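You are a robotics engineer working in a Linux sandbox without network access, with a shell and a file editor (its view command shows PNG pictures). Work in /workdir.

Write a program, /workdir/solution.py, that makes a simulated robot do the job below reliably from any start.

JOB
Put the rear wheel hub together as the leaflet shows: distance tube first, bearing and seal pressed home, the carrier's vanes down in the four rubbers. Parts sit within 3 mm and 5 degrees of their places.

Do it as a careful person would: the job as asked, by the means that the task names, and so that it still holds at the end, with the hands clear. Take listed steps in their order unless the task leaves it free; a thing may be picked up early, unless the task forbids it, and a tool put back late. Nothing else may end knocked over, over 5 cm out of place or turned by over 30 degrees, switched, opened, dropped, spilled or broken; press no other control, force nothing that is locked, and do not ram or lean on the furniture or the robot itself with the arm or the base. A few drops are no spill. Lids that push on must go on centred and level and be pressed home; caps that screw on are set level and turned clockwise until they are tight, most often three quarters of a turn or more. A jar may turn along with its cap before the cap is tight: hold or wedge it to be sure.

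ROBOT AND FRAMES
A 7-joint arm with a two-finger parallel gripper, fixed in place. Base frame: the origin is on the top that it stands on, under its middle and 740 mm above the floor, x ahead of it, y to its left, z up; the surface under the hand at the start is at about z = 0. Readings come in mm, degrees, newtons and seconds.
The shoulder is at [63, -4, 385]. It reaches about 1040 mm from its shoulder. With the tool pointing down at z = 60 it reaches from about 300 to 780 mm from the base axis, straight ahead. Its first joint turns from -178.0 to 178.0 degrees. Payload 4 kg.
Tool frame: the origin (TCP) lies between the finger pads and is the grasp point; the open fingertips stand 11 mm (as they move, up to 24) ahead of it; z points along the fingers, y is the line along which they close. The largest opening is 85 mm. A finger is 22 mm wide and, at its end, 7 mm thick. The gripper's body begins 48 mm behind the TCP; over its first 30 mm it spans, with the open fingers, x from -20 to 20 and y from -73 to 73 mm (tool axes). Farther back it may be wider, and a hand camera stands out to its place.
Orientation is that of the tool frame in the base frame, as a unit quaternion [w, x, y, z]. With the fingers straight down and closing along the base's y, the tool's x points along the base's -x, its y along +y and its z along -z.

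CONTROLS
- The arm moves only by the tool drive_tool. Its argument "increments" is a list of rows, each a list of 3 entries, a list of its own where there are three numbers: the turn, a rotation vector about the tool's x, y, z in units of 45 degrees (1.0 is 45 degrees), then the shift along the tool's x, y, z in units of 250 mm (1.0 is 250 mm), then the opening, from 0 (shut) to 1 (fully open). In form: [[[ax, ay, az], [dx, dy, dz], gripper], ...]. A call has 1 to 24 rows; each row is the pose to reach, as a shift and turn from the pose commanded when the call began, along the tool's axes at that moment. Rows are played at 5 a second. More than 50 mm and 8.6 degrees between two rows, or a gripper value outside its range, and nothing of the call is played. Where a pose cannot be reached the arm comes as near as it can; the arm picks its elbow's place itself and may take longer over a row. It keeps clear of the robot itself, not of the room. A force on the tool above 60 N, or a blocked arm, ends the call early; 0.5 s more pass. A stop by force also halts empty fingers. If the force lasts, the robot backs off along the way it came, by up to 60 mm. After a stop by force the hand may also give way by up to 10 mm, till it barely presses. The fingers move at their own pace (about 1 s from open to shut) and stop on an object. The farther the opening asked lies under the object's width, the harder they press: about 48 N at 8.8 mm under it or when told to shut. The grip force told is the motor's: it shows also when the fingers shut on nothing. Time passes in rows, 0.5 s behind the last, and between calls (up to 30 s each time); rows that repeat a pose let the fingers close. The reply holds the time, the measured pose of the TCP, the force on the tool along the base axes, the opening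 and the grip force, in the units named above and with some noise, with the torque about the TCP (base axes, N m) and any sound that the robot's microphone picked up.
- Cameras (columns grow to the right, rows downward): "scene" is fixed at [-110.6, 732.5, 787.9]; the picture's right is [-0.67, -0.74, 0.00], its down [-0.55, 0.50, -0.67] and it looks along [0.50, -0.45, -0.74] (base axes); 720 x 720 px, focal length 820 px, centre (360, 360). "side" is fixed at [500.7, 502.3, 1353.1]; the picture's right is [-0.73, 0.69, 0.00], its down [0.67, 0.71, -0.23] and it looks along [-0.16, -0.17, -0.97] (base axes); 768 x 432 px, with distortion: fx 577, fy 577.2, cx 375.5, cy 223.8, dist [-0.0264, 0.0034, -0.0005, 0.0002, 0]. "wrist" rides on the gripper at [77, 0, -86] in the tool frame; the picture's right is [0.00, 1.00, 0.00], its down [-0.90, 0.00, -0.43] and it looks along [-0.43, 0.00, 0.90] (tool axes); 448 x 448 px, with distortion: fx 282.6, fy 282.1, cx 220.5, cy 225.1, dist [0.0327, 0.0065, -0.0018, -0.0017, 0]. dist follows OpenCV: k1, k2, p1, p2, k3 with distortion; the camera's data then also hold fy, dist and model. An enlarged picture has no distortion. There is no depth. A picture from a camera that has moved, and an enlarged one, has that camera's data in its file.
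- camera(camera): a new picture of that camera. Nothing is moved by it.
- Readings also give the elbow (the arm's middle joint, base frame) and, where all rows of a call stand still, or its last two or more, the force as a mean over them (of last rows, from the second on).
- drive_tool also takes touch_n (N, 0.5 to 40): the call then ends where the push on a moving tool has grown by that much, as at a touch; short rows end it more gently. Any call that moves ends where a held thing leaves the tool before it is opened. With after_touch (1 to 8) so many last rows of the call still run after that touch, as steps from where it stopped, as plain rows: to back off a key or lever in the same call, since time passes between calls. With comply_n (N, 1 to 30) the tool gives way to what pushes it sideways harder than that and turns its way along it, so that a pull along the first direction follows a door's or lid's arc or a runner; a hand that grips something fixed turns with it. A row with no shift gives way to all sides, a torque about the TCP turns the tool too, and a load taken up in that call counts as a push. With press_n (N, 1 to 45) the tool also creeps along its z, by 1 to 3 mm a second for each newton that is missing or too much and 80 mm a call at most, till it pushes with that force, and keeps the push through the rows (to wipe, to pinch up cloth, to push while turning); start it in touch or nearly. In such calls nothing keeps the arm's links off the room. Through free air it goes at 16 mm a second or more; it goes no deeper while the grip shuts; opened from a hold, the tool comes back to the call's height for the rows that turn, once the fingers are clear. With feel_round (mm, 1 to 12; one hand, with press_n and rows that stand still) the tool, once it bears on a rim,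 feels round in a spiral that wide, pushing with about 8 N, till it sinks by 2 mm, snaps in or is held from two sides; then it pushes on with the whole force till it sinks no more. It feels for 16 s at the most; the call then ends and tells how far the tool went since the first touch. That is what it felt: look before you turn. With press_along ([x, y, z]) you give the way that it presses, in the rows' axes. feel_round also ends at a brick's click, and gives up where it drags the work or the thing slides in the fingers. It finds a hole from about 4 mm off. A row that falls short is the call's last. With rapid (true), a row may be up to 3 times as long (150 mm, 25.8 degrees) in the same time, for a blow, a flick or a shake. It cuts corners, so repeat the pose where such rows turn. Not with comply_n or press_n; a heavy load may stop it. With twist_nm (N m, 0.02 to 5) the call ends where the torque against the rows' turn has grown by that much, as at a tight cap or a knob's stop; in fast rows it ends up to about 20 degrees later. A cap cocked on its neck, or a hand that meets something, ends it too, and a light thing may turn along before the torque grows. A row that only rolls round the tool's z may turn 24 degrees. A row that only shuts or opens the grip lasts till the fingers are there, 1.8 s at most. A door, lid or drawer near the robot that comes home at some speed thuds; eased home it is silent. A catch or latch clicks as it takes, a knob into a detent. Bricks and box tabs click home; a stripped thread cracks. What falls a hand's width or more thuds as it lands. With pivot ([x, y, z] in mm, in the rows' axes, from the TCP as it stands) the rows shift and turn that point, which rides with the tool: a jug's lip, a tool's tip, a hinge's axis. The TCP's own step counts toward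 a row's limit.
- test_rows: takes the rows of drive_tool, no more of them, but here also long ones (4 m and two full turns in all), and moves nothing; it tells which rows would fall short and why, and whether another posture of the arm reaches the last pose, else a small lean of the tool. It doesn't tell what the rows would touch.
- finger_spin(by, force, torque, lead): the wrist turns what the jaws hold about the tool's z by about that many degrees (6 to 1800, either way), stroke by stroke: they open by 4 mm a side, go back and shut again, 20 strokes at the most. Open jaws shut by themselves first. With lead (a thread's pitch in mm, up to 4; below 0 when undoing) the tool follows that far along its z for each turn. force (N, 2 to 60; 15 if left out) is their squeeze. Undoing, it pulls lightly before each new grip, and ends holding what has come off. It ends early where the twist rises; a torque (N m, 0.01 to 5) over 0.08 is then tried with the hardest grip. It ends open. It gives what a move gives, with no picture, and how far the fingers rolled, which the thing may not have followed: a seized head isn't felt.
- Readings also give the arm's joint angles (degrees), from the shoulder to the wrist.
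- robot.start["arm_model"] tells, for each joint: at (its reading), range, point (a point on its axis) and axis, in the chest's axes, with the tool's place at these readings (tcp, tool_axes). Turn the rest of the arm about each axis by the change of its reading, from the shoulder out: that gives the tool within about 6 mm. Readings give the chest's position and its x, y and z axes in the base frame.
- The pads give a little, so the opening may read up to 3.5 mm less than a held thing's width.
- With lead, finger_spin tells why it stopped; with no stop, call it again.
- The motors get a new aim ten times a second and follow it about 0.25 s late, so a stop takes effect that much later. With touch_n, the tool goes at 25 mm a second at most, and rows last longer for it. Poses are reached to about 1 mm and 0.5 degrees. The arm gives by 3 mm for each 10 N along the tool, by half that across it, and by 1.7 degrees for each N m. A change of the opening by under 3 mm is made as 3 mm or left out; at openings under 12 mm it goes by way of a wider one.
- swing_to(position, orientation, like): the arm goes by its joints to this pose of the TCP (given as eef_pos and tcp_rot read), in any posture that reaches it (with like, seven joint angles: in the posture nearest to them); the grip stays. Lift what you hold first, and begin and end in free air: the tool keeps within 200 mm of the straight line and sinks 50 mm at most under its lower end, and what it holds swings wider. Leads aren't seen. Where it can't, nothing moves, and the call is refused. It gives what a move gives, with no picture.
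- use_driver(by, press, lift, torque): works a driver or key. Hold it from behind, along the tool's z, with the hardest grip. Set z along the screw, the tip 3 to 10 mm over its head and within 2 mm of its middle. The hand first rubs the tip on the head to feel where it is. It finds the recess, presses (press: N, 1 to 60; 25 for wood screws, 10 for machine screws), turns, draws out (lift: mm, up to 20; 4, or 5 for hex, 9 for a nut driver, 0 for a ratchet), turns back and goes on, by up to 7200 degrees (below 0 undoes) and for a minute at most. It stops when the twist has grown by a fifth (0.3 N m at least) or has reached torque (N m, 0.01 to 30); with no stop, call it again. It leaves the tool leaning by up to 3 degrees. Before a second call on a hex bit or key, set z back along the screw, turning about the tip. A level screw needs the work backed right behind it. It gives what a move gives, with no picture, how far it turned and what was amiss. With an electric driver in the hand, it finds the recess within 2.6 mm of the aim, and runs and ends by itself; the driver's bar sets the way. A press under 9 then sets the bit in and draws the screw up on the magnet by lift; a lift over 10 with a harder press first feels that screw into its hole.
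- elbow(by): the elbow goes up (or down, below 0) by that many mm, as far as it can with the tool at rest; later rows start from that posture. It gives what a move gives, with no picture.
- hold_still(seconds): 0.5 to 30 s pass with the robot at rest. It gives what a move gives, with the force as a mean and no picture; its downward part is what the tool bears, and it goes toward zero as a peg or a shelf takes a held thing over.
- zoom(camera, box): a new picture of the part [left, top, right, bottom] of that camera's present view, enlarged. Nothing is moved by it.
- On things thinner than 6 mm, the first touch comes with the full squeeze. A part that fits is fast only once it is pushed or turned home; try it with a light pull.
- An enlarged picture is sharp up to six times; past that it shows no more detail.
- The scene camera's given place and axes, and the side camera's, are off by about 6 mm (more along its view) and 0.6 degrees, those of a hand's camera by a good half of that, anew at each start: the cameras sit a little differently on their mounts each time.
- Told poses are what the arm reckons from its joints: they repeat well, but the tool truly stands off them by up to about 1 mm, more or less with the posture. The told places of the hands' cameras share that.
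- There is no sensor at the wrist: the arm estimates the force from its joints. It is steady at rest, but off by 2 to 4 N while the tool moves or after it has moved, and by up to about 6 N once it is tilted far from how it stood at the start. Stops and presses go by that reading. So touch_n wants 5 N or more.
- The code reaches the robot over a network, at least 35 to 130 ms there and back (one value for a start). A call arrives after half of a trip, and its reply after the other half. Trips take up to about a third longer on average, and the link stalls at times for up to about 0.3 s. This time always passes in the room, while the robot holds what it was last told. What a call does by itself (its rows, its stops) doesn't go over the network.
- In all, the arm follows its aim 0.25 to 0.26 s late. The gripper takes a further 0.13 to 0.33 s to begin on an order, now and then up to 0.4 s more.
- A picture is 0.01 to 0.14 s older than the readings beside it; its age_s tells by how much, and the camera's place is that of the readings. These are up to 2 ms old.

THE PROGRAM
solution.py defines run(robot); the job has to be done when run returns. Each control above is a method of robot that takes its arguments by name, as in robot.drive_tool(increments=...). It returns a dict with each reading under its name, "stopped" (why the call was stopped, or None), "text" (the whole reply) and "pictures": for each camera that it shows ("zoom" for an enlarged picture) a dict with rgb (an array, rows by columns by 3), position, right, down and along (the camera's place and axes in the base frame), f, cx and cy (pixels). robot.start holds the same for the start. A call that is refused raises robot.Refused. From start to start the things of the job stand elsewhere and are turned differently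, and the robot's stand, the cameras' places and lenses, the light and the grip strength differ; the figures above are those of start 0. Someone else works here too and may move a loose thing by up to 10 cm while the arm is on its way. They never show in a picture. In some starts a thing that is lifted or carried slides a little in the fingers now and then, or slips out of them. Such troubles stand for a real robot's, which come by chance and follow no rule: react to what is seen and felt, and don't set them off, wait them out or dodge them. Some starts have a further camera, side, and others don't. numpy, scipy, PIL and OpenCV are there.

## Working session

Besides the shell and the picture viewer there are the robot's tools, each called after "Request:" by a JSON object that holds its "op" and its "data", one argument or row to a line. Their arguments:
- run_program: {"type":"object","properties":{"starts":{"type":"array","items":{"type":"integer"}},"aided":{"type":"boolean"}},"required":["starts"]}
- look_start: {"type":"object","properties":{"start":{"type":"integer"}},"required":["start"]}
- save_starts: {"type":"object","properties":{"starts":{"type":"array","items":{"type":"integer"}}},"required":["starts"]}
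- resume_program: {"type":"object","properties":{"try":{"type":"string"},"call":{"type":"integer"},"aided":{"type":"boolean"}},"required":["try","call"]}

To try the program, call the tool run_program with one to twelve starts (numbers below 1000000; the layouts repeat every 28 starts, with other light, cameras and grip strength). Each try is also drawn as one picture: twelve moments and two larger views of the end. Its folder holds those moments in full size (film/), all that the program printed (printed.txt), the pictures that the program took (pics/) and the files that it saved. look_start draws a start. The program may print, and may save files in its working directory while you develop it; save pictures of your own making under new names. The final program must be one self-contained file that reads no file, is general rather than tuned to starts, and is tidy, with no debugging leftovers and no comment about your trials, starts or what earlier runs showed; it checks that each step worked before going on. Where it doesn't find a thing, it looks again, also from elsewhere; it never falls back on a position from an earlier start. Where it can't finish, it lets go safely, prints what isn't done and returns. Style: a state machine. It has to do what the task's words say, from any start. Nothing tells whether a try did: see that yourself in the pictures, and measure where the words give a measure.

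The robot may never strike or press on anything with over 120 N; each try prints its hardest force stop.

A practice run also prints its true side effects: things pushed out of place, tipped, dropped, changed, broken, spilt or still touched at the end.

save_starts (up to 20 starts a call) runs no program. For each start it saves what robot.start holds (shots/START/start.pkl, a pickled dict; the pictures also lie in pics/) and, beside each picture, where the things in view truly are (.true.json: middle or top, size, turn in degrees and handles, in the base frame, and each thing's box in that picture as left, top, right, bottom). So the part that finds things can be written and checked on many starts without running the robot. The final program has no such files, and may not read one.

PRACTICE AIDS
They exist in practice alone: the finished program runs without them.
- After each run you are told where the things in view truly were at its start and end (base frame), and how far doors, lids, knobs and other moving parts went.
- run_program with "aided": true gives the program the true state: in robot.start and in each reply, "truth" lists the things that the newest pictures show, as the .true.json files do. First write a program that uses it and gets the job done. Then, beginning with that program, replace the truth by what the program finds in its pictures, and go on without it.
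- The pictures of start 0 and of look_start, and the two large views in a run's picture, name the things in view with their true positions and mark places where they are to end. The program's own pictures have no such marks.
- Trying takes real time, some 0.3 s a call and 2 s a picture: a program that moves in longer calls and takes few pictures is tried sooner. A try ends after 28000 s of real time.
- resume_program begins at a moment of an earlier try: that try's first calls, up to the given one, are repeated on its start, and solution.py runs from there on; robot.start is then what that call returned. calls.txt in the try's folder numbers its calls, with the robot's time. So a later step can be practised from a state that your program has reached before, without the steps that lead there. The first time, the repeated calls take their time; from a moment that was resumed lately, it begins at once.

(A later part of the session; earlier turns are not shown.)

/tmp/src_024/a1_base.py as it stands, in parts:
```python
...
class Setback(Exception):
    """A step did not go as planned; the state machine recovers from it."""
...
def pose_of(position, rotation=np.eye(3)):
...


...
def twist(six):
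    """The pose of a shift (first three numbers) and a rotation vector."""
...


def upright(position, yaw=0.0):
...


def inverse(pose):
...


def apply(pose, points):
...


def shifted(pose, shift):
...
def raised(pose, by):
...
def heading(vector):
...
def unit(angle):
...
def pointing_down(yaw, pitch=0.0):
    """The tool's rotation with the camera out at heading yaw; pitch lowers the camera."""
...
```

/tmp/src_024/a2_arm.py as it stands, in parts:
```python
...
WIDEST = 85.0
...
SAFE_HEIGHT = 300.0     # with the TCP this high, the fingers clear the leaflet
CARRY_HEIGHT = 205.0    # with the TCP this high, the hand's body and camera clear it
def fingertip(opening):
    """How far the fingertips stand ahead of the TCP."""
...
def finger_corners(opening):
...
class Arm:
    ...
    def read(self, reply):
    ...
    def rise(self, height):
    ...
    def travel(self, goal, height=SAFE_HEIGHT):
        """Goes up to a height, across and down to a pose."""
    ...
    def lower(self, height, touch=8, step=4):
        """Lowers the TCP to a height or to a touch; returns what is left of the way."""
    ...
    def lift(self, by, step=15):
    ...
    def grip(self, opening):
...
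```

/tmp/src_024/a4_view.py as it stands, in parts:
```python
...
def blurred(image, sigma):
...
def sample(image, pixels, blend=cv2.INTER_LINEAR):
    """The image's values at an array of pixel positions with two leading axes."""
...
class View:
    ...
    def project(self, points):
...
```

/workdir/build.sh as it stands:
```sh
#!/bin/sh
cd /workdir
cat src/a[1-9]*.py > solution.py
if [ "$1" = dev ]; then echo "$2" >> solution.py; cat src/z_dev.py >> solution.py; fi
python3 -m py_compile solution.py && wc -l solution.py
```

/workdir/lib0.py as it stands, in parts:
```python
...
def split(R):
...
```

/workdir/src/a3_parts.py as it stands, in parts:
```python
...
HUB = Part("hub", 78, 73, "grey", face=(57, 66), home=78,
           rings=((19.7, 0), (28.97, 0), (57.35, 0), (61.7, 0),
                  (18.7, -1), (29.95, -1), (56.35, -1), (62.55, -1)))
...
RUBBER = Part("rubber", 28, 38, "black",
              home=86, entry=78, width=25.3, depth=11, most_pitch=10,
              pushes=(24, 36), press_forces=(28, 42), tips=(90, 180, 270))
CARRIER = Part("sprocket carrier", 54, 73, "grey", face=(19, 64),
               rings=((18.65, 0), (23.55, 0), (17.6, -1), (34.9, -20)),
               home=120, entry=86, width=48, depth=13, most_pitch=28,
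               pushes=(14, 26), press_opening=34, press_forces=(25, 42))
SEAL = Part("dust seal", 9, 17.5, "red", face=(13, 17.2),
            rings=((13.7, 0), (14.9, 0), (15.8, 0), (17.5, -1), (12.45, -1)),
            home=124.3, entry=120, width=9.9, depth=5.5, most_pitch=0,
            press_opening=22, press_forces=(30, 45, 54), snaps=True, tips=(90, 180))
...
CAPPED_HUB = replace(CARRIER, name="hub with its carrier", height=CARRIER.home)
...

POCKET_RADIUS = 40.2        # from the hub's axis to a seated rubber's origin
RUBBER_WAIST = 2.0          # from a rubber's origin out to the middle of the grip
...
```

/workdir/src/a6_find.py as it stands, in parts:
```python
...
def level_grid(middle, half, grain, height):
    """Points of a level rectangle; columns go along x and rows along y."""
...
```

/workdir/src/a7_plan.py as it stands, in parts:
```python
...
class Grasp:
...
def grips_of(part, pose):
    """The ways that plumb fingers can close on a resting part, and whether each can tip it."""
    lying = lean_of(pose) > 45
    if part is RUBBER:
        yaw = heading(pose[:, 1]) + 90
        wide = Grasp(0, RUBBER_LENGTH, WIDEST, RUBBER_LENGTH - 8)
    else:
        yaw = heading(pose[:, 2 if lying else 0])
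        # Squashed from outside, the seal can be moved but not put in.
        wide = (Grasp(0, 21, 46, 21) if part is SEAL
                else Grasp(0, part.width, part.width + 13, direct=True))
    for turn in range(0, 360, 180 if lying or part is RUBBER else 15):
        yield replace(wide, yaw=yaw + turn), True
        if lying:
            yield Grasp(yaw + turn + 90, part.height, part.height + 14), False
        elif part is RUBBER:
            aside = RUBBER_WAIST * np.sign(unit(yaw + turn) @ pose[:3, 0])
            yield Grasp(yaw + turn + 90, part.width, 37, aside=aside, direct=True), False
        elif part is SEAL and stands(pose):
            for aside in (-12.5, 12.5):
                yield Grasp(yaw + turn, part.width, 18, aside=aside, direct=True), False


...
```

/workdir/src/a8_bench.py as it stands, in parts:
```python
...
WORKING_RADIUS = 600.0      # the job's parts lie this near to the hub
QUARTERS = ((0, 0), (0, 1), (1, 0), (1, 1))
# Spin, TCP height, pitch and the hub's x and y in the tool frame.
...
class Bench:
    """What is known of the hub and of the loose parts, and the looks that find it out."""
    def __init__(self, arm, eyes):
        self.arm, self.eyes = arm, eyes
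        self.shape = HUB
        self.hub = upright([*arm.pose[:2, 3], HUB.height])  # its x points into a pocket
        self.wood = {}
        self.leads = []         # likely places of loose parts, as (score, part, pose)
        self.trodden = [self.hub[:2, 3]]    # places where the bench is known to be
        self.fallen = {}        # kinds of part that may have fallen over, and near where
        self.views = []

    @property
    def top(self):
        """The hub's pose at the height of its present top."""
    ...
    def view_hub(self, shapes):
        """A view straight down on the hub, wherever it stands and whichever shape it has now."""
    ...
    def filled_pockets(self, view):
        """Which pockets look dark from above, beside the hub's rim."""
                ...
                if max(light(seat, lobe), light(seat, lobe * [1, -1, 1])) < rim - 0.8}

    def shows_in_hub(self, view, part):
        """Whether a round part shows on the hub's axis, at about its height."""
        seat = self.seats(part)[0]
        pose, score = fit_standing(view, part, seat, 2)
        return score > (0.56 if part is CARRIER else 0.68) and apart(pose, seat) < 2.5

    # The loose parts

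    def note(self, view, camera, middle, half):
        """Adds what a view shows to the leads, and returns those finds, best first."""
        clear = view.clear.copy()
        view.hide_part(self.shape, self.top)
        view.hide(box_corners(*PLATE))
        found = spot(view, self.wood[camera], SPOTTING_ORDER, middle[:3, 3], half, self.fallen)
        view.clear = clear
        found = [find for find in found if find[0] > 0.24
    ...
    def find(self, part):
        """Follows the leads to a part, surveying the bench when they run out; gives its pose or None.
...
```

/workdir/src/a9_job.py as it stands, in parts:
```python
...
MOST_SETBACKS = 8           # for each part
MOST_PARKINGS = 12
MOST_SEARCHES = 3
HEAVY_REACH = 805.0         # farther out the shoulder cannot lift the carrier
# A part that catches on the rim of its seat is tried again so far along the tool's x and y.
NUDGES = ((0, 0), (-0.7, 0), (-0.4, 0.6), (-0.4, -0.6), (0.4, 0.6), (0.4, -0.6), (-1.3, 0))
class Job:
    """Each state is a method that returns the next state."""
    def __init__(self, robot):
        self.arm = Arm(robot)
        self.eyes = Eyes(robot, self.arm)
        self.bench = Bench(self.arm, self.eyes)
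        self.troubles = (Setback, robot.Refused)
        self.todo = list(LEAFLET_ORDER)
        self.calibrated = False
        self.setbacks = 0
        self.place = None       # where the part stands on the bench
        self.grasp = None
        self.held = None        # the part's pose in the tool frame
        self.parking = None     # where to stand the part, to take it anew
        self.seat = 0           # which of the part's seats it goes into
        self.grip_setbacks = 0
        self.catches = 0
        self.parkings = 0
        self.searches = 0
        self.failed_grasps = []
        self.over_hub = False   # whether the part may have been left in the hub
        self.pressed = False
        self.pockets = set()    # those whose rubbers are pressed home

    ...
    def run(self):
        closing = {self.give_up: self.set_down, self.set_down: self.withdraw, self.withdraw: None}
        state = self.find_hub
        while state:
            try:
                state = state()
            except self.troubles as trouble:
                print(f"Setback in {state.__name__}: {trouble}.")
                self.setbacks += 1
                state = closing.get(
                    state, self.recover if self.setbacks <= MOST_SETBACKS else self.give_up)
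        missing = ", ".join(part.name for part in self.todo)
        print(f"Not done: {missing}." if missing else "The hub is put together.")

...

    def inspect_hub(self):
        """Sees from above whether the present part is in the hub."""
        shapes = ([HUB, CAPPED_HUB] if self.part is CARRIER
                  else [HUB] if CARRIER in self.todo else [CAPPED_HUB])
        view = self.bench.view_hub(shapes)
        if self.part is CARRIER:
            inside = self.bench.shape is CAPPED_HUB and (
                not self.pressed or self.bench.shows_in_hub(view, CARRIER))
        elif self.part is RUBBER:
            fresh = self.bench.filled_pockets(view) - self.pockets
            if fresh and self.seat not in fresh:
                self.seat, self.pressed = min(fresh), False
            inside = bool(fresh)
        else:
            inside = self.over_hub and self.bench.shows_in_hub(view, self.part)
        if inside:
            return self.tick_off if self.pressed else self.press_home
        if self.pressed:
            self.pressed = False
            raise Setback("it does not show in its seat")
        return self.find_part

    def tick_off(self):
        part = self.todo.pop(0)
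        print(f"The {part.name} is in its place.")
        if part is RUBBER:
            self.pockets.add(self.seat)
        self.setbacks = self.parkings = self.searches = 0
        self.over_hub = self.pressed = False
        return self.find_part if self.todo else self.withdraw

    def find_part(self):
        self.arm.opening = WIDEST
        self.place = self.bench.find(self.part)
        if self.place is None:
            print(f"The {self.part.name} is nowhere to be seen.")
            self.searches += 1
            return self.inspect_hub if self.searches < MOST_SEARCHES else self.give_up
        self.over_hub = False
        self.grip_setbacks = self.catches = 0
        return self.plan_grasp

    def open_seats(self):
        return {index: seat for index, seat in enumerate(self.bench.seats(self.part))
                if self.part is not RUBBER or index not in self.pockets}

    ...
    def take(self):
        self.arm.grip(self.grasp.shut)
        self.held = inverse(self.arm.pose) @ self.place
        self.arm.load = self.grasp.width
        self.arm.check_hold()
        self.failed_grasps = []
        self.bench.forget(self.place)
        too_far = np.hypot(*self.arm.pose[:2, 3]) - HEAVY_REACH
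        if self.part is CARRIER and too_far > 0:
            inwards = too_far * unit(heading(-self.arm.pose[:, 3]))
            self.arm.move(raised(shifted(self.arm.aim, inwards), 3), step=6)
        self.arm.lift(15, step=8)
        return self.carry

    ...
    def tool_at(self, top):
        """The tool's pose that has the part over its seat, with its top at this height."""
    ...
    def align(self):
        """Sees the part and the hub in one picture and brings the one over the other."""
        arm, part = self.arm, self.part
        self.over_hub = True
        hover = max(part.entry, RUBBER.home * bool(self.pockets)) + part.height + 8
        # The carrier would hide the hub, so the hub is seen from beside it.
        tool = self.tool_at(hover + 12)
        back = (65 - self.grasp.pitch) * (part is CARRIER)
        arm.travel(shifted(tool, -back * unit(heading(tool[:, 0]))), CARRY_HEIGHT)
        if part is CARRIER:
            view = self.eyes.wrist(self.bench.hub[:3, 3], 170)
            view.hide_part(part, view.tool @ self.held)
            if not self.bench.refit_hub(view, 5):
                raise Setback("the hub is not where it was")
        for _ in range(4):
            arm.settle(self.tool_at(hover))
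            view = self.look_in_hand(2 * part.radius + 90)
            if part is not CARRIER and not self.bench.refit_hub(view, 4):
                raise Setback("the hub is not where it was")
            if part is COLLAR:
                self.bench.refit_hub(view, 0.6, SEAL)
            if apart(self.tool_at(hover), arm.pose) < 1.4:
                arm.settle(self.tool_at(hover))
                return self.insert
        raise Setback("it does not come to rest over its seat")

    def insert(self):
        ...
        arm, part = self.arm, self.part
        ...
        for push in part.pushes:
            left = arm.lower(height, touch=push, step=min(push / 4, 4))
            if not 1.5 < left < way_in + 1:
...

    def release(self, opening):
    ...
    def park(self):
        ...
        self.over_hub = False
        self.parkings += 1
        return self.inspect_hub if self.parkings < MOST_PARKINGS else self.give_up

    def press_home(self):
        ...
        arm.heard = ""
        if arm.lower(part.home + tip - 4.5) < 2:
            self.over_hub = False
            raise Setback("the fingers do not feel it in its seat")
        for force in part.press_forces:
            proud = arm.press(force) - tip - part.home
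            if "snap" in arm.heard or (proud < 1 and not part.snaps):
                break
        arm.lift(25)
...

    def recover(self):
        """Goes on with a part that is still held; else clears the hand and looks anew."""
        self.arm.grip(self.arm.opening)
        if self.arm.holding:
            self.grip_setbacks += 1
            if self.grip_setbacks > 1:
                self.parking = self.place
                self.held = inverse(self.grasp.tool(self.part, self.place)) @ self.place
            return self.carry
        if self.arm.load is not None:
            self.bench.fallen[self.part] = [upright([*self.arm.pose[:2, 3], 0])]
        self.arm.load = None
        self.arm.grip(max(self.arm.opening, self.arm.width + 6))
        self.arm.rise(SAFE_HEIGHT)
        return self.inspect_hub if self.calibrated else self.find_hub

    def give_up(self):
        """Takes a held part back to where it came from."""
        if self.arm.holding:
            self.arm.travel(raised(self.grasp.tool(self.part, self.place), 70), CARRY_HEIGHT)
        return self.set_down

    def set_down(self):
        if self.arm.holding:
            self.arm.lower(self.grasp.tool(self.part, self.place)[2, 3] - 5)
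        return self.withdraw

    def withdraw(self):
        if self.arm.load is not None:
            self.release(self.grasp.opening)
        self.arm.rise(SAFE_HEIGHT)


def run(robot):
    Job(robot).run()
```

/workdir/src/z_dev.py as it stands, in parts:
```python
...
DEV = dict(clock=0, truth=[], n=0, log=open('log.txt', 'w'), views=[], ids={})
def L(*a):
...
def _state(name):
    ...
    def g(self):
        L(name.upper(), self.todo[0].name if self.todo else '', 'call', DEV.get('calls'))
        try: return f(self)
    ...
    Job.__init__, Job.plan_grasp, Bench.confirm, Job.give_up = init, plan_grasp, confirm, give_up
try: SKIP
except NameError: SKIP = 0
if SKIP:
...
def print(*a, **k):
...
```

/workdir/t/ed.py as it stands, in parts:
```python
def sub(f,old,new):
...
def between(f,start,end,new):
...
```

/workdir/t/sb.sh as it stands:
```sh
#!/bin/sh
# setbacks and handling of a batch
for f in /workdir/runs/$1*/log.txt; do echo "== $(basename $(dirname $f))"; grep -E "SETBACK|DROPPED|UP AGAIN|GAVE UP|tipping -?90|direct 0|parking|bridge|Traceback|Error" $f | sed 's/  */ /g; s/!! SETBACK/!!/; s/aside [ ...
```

View /tmp/m.png

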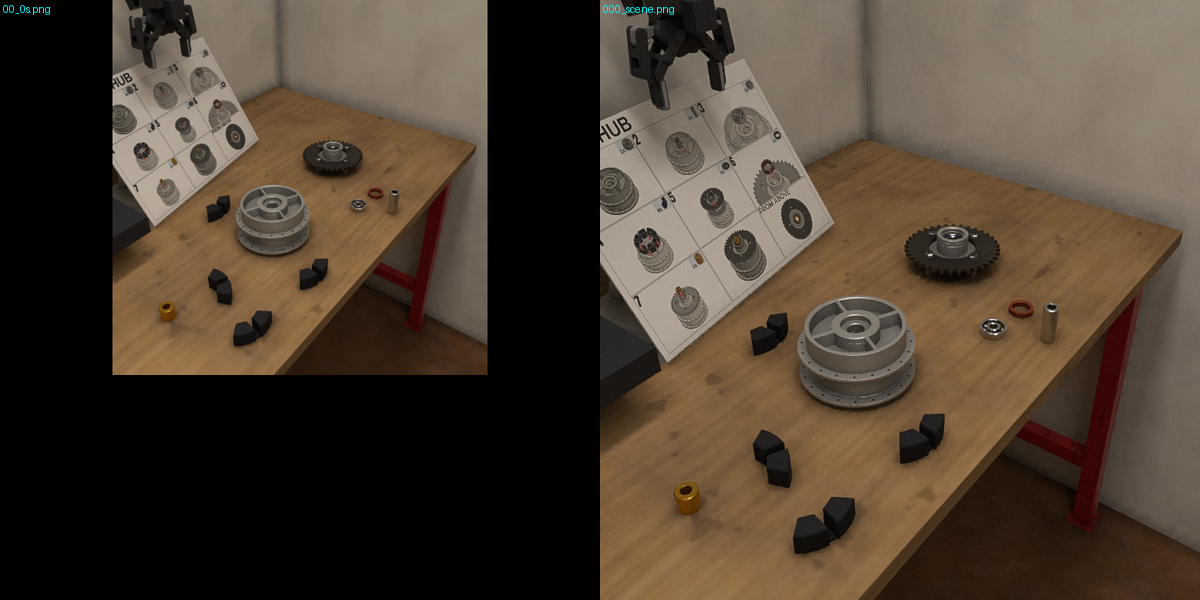

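```bash
cd /workdir && python3 - <<'E'
exec(open('/workdir/t/ed.py').read())
sub('a8_bench',"        self.views = []\n\n    @property","        self.views = []\n        self.tidy = None        # the hub from above, when nothing lay astray on it\n\n    @property")
sub('a8_bench',"    # The loose parts\n",'''    def plan_of(self, view):
        """A view from above, redrawn in the hub's own axes at 1 mm a pixel, and what is clear."""
        points = level_grid([0, 0], PLAN_HALF, 1, 0)
        pixels = view.project(apply(self.top, points))
        return (sample(blurred(view.logs, 0.9), pixels),
                (sample(view.clear, pixels) > 0.9) & (np.linalg.norm(points, axis=2) < PLAN_HALF))

    def stray_in(self, view):
        """What has come to lie on the hub: its middle, the heading across it and its width."""
        (now, clear), (before, clear_before) = self.plan_of(view), self.tidy
        now -= np.median((now - before)[clear & clear_before], axis=0)
        near = np.ones((3, 3))
        change = np.maximum(now - cv2.dilate(before, near), cv2.erode(before, near) - now)
        mask = ((change.max(axis=2) > 0.25) & clear & clear_before).astype(np.uint8)
        for step, size in ((cv2.MORPH_OPEN, 2), (cv2.MORPH_CLOSE, 9)):
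            mask = cv2.morphologyEx(mask, step, np.ones((size, size)))
        contours = cv2.findContours(mask, cv2.RETR_EXTERNAL, cv2.CHAIN_APPROX_SIMPLE)[0]
        for contour in sorted(contours, key=cv2.contourArea)[-1:]:
            middle, (length, width), turn = cv2.minAreaRect(contour)
            middle = np.subtract(middle, PLAN_HALF)
            if cv2.contourArea(contour) > 130 and np.linalg.norm(middle) < HUB.radius:
                across = heading(self.hub[:, 0]) + turn + 90 * (width < length)
                return apply(self.top, [*middle, 0]), across, min(length, width)
        return None

    # The loose parts
''')
sub('a8_bench',"QUARTERS = ","PLAN_HALF = 90              # how far round the hub's axis strays are looked for\nQUARTERS = ")
between('a9_job',"        closing = {","        missing = ",'''        closing = {self.put_back: self.set_down, self.set_down: self.withdraw, self.withdraw: None}
        state = self.find_hub
        while state:
            try:
                state = state()
            except self.troubles as trouble:
                print(f"Setback in {state.__name__}: {trouble}.")
                self.setbacks += 1
                state = (closing.get(state, self.withdraw) if self.giving_up else
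                         self.recover if self.setbacks <= MOST_SETBACKS else self.give_up)
''')
sub('a9_job','''        self.over_hub = False   # whether the part may have been left in the hub
        self.pressed = False
''','''        self.presses = 0        # since the part was let go in its seat
        self.pressed = False    # whether the last press brought it home
        self.astray = False     # whether it may have been left anywhere on the hub
        self.stray = None
        self.giving_up = False
''')
between('a9_job','    def inspect_hub(self):','    def open_seats(','''    def inspect_hub(self):
        """Sees from above whether the present part is in its seat, astray on the hub, or neither."""
        part, bench = self.part, self.bench
        view = bench.view_hub([HUB, CAPPED_HUB] if part is CARRIER
                              else [HUB] if CARRIER in self.todo else [CAPPED_HUB])
        if part is RUBBER:
            seated = self.presses and self.seat in bench.filled_pockets(view)
        else:
            seated = (self.presses or self.astray) and bench.shows_in_hub(view, part)
        if seated and self.pressed:
            bench.tidy = bench.plan_of(view)
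            return self.tick_off
        if seated and self.presses < MOST_PRESSES:
            return self.press_home
        if self.pressed:
            raise Setback("it does not show in its seat")
        if not (self.presses or self.astray):
            bench.tidy = bench.plan_of(view)
        self.presses, self.stray = 0, bench.stray_in(view)
        return self.find_part if self.stray is None else self.take_off_hub

    def tick_off(self):
        part = self.todo.pop(0)
        print(f"The {part.name} is in its place.")
        if part is RUBBER:
            self.pockets.add(self.seat)
        self.setbacks = self.parkings = self.searches = self.presses = 0
        self.astray = self.pressed = False
        return self.find_part if self.todo else self.withdraw

    def take_off_hub(self):
        """Takes a part that lies astray on the hub, by what stands above all that belongs there."""
        arm, part = self.arm, self.part
        middle, across, width = self.stray
        outwards = (middle - self.bench.top[:3, 3])
        floor = max(part.entry, RUBBER.home * (part is RUBBER)) + 1
        if self.bench.shape is CAPPED_HUB and np.linalg.norm(outwards) > 28:
            # On the sprocket the fingers have to pass by the boss.
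            middle = middle + unit(heading(outwards)) * max(38 - np.linalg.norm(outwards), 0)
            floor, across = NUTS_HEIGHT + 1, heading(outwards) + 90
        tool = min((pose_of([*middle[:2], floor + fingertip(0)], pointing_down(across + turn))
                    for turn in (-90, 90)), key=arm.strain)
        arm.opening = min(max(width, part.width) + 24, WIDEST)
        arm.travel(raised(tool, 65))
        if arm.lower(tool[2, 3]) > 2:
            arm.lift(4)
        arm.grip(SEAL_SQUASHED if part is SEAL and width > 28 else 0)
        if arm.width < 4 or arm.squeeze < 1.5:
            print(f"The {part.name} could not be taken off the hub.")
            arm.grip(arm.width + 8)
            return self.find_part
        arm.load = arm.width
        arm.lift(30, step=6)
        return self.put_back

    def find_part(self):
        self.arm.rise(SAFE_HEIGHT)
        self.arm.opening = WIDEST
        self.place = self.bench.find(self.part)
        if self.place is None:
            print(f"The {self.part.name} is nowhere to be seen.")
            self.searches += 1
            return self.inspect_hub if self.searches < MOST_SEARCHES else self.give_up
        self.grip_setbacks = self.catches = 0
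        return self.plan_grasp

''')
sub('a9_job',"        self.over_hub = True\n","")
sub('a9_job',"left = arm.lower(height, touch=push, step=min(push / 4, 4))","left = arm.lower(height - 1.2, touch=push, step=min(push / 4, 4)) - 1.2")
sub('a9_job',"        self.over_hub = False\n        self.parkings += 1","        self.parkings += 1")
sub('a9_job','''        if arm.lower(part.home + tip - 4.5) < 2:
            self.over_hub = False
            raise''','''        self.presses += 1
        if arm.lower(part.home + tip - 4.5) < 2:
            self.presses = MOST_PRESSES
            raise''')
sub('a9_job','''            if "snap" in arm.heard or (proud < 1 and not part.snaps):
                break''','''            if "snap" in arm.heard or proud < (-2 if part.snaps else 1):
                break''')
between('a9_job','    def recover(self):','def run(robot)','''    def recover(self):
        """Goes on with a part that is still held; else clears the hand and looks anew."""
        self.arm.grip(self.arm.opening)
        self.pressed = False
        if self.arm.holding:
            self.grip_setbacks += 1
            return self.carry if self.grip_setbacks < 2 and self.stray is None else self.put_back
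        if self.arm.load is not None or self.presses:
            self.bench.fallen[self.part] = [upright([*self.arm.pose[:2, 3], 0])]
            self.astray = True
        self.arm.load = None
        self.arm.grip(max(self.arm.opening, self.arm.width + 6))
        self.arm.rise(SAFE_HEIGHT)
        return self.inspect_hub if self.calibrated else self.find_hub

    def put_back(self):
        """Brings the part back over the place that it was taken from."""
        self.arm.travel(raised(self.taken_at, 80), CARRY_HEIGHT)
        return self.set_down

    def set_down(self):
        """Lowers the part till it touches, however it is held, and lets go."""
        arm = self.arm
        arm.lower(arm.pose[2, 3] + 2 - apply(arm.pose, finger_corners(arm.width))[:, 2].min())
        self.release(max(self.grasp.opening, arm.width + 10))
        self.bench.fallen[self.part] = [upright([*arm.pose[:2, 3], 0])]
        self.parkings += 1
        self.giving_up |= self.parkings >= MOST_PARKINGS
        return self.withdraw if self.giving_up else self.inspect_hub

    def give_up(self):
        self.giving_up = True
        return self.put_back if self.arm.holding else self.withdraw

    def withdraw(self):
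        if self.arm.load is not None:
            self.release(max(self.grasp.opening, self.arm.width + 10))
        self.arm.rise(SAFE_HEIGHT)


''')
sub('a9_job',"        self.held = inverse(self.arm.pose) @ self.place\n","        self.taken_at, self.stray = self.arm.pose, None\n        self.held = inverse(self.arm.pose) @ self.place\n")
sub('a9_job',"        self.held = None        # the part's","        self.taken_at = None    # the tool's pose when it took the part\n        self.held = None        # the part's")
sub('a9_job',"MOST_SEARCHES = 3\n","MOST_SEARCHES = 3\nMOST_PRESSES = 2\n")
sub('a3_parts',"POCKET_RADIUS = ","NUTS_HEIGHT = 104.4         # of the sprocket's nuts in the finished hub\nSEAL_SQUASHED = 21          # the opening that holds the seal from outside\nPOCKET_RADIUS = ")
sub('a7_plan',"Grasp(0, 21, 46, 21)","Grasp(0, SEAL_SQUASHED, 46, SEAL_SQUASHED)")
s=open('src/z_dev.py').read()
s=s.replace("try: SKIP\n","""try: HUBDROPS
except NameError: HUBDROPS = {}
_align = Job.align
def align(self):
    name = self.part.name.split()[-1]; arm = self.arm
    rng = DEV.setdefault('rng', np.random.default_rng(int(abs(self.bench.hub[0, 3]) * 1000)))
    if HUBDROPS.get(name) and rng.random() < (0.6 if name == 'rubber' else 1):
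        HUBDROPS[name] -= 1
        tool = self.tool_at(self.part.entry + self.part.height + 16)
        tool = shifted(tool, self.bench.hub[:3, 3] * [1, 1, 0] - (tool @ self.held)[:3, 3] * [1, 1, 0] + 50 * np.sqrt(rng.random()) * unit(rng.uniform(0, 360)))
        arm.travel(raised(tool, rng.uniform(0, 1) * max(205 - tool[2, 3], 0)) @ twist([0, 0, 0, 0, 0, rng.uniform(-40, 40)]), CARRY_HEIGHT)
        shut = arm.opening; arm.grip(arm.width + 10); arm.lift(25); arm.grip(shut); L('   DROPPED over hub', name)
        raise Setback('dropped')
    return _align(self)
Job.align = align
_si = Bench.stray_in
def stray_in(self, view):
    r = _si(self, view)
    now, before = self.plan_of(view)[0], self.tidy[0]
    if np.abs(now - before).max() > 0:
        im = np.hstack([np.exp(before) - 6, np.exp(now) - 6]).clip(0, 255).astype(np.uint8)
        if r is not None:
            m = apply(inverse(self.top), r[0])[:2] + PLAN_HALF + [2 * PLAN_HALF + 1, 0]; d = unit(r[1] - heading(self.hub[:, 0]))[:2] * r[2] / 2
            cv2.line(im, np.int32(m - d), np.int32(m + d), (0, 255, 0))
        DEV['n'] += 1; Image.fromarray(im).save('f%03d_stray.png' % DEV['n']); pickle.dump((self.plan_of(view), self.tidy), open('f%03d_stray.pkl' % DEV['n'], 'wb'))
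        L('   stray', r, 'f%03d' % DEV['n'], [(t['name'].split()[-1], np.array(t['centre']) - self.hub[:3, 3] * [1, 1, 0], t['tilt']) for t in DEV['truth'] if t['name'].split()[-1] == DEV.get('part')][:4])
    return r
Bench.stray_in = stray_in
try: SKIP
""")
s=s.replace("        L(name.upper(),","        DEV['part'] = self.todo[0].name.split()[-1] if self.todo else ''\n        L(name.upper(),")
open('src/z_dev.py','w').write(s)
E
sed -i 's/bridge|Traceback/stray|could not|Traceback/' t/sb.sh; sed -n '/def press_home/,/def recover/p' src/a9_job.py; ./build.sh dev "HUBDROPS = dict(tube=1, bearing=1, rubber=2, seal=1, collar=1)"
```

```text
    def press_home(self):
        """Presses on the part with the fingertips, harder till it is at its height or snaps."""
        arm, part = self.arm, self.part
        seat = self.bench.seats(part)[self.seat if part is RUBBER else 0]
        tip = fingertip(part.press_opening)
        yaws = (heading(seat[:, 0]) + np.array([-90, 90]) if part is RUBBER
                else tilt_and_yaw(arm.aim)[1] + np.arange(0, 360, 30))
        tools = [pose_of(seat[:3, 3] + [0, 0, tip + 32], pointing_down(yaw)) for yaw in yaws]
        tool = min(tools, key=lambda tool: arm.strain(tool)
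                   + np.linalg.norm(tool[:3, 0] - arm.aim[:3, 0]))
        arm.rise(tool[2, 3])
        arm.opening = part.press_opening
        arm.move(tool)
        arm.settle(tool)
        arm.heard = ""
        self.presses += 1
        if arm.lower(part.home + tip - 4.5) < 2:
            self.presses = MOST_PRESSES
            raise Setback("the fingers do not feel it in its seat")
        for force in part.press_forces:
            proud = arm.press(force) - tip - part.home
            if "snap" in arm.heard or proud < (-2 if part.snaps else 1):
                break
        arm.lift(25)
        if proud > (2 if "snap" in arm.heard else 0.7 if part.snaps else 1.5):
            raise Setback(f"it stands {proud:.1f} mm proud")
        self.pressed = True
        return self.inspect_hub

    def recover(self):
2004 solution.py
```

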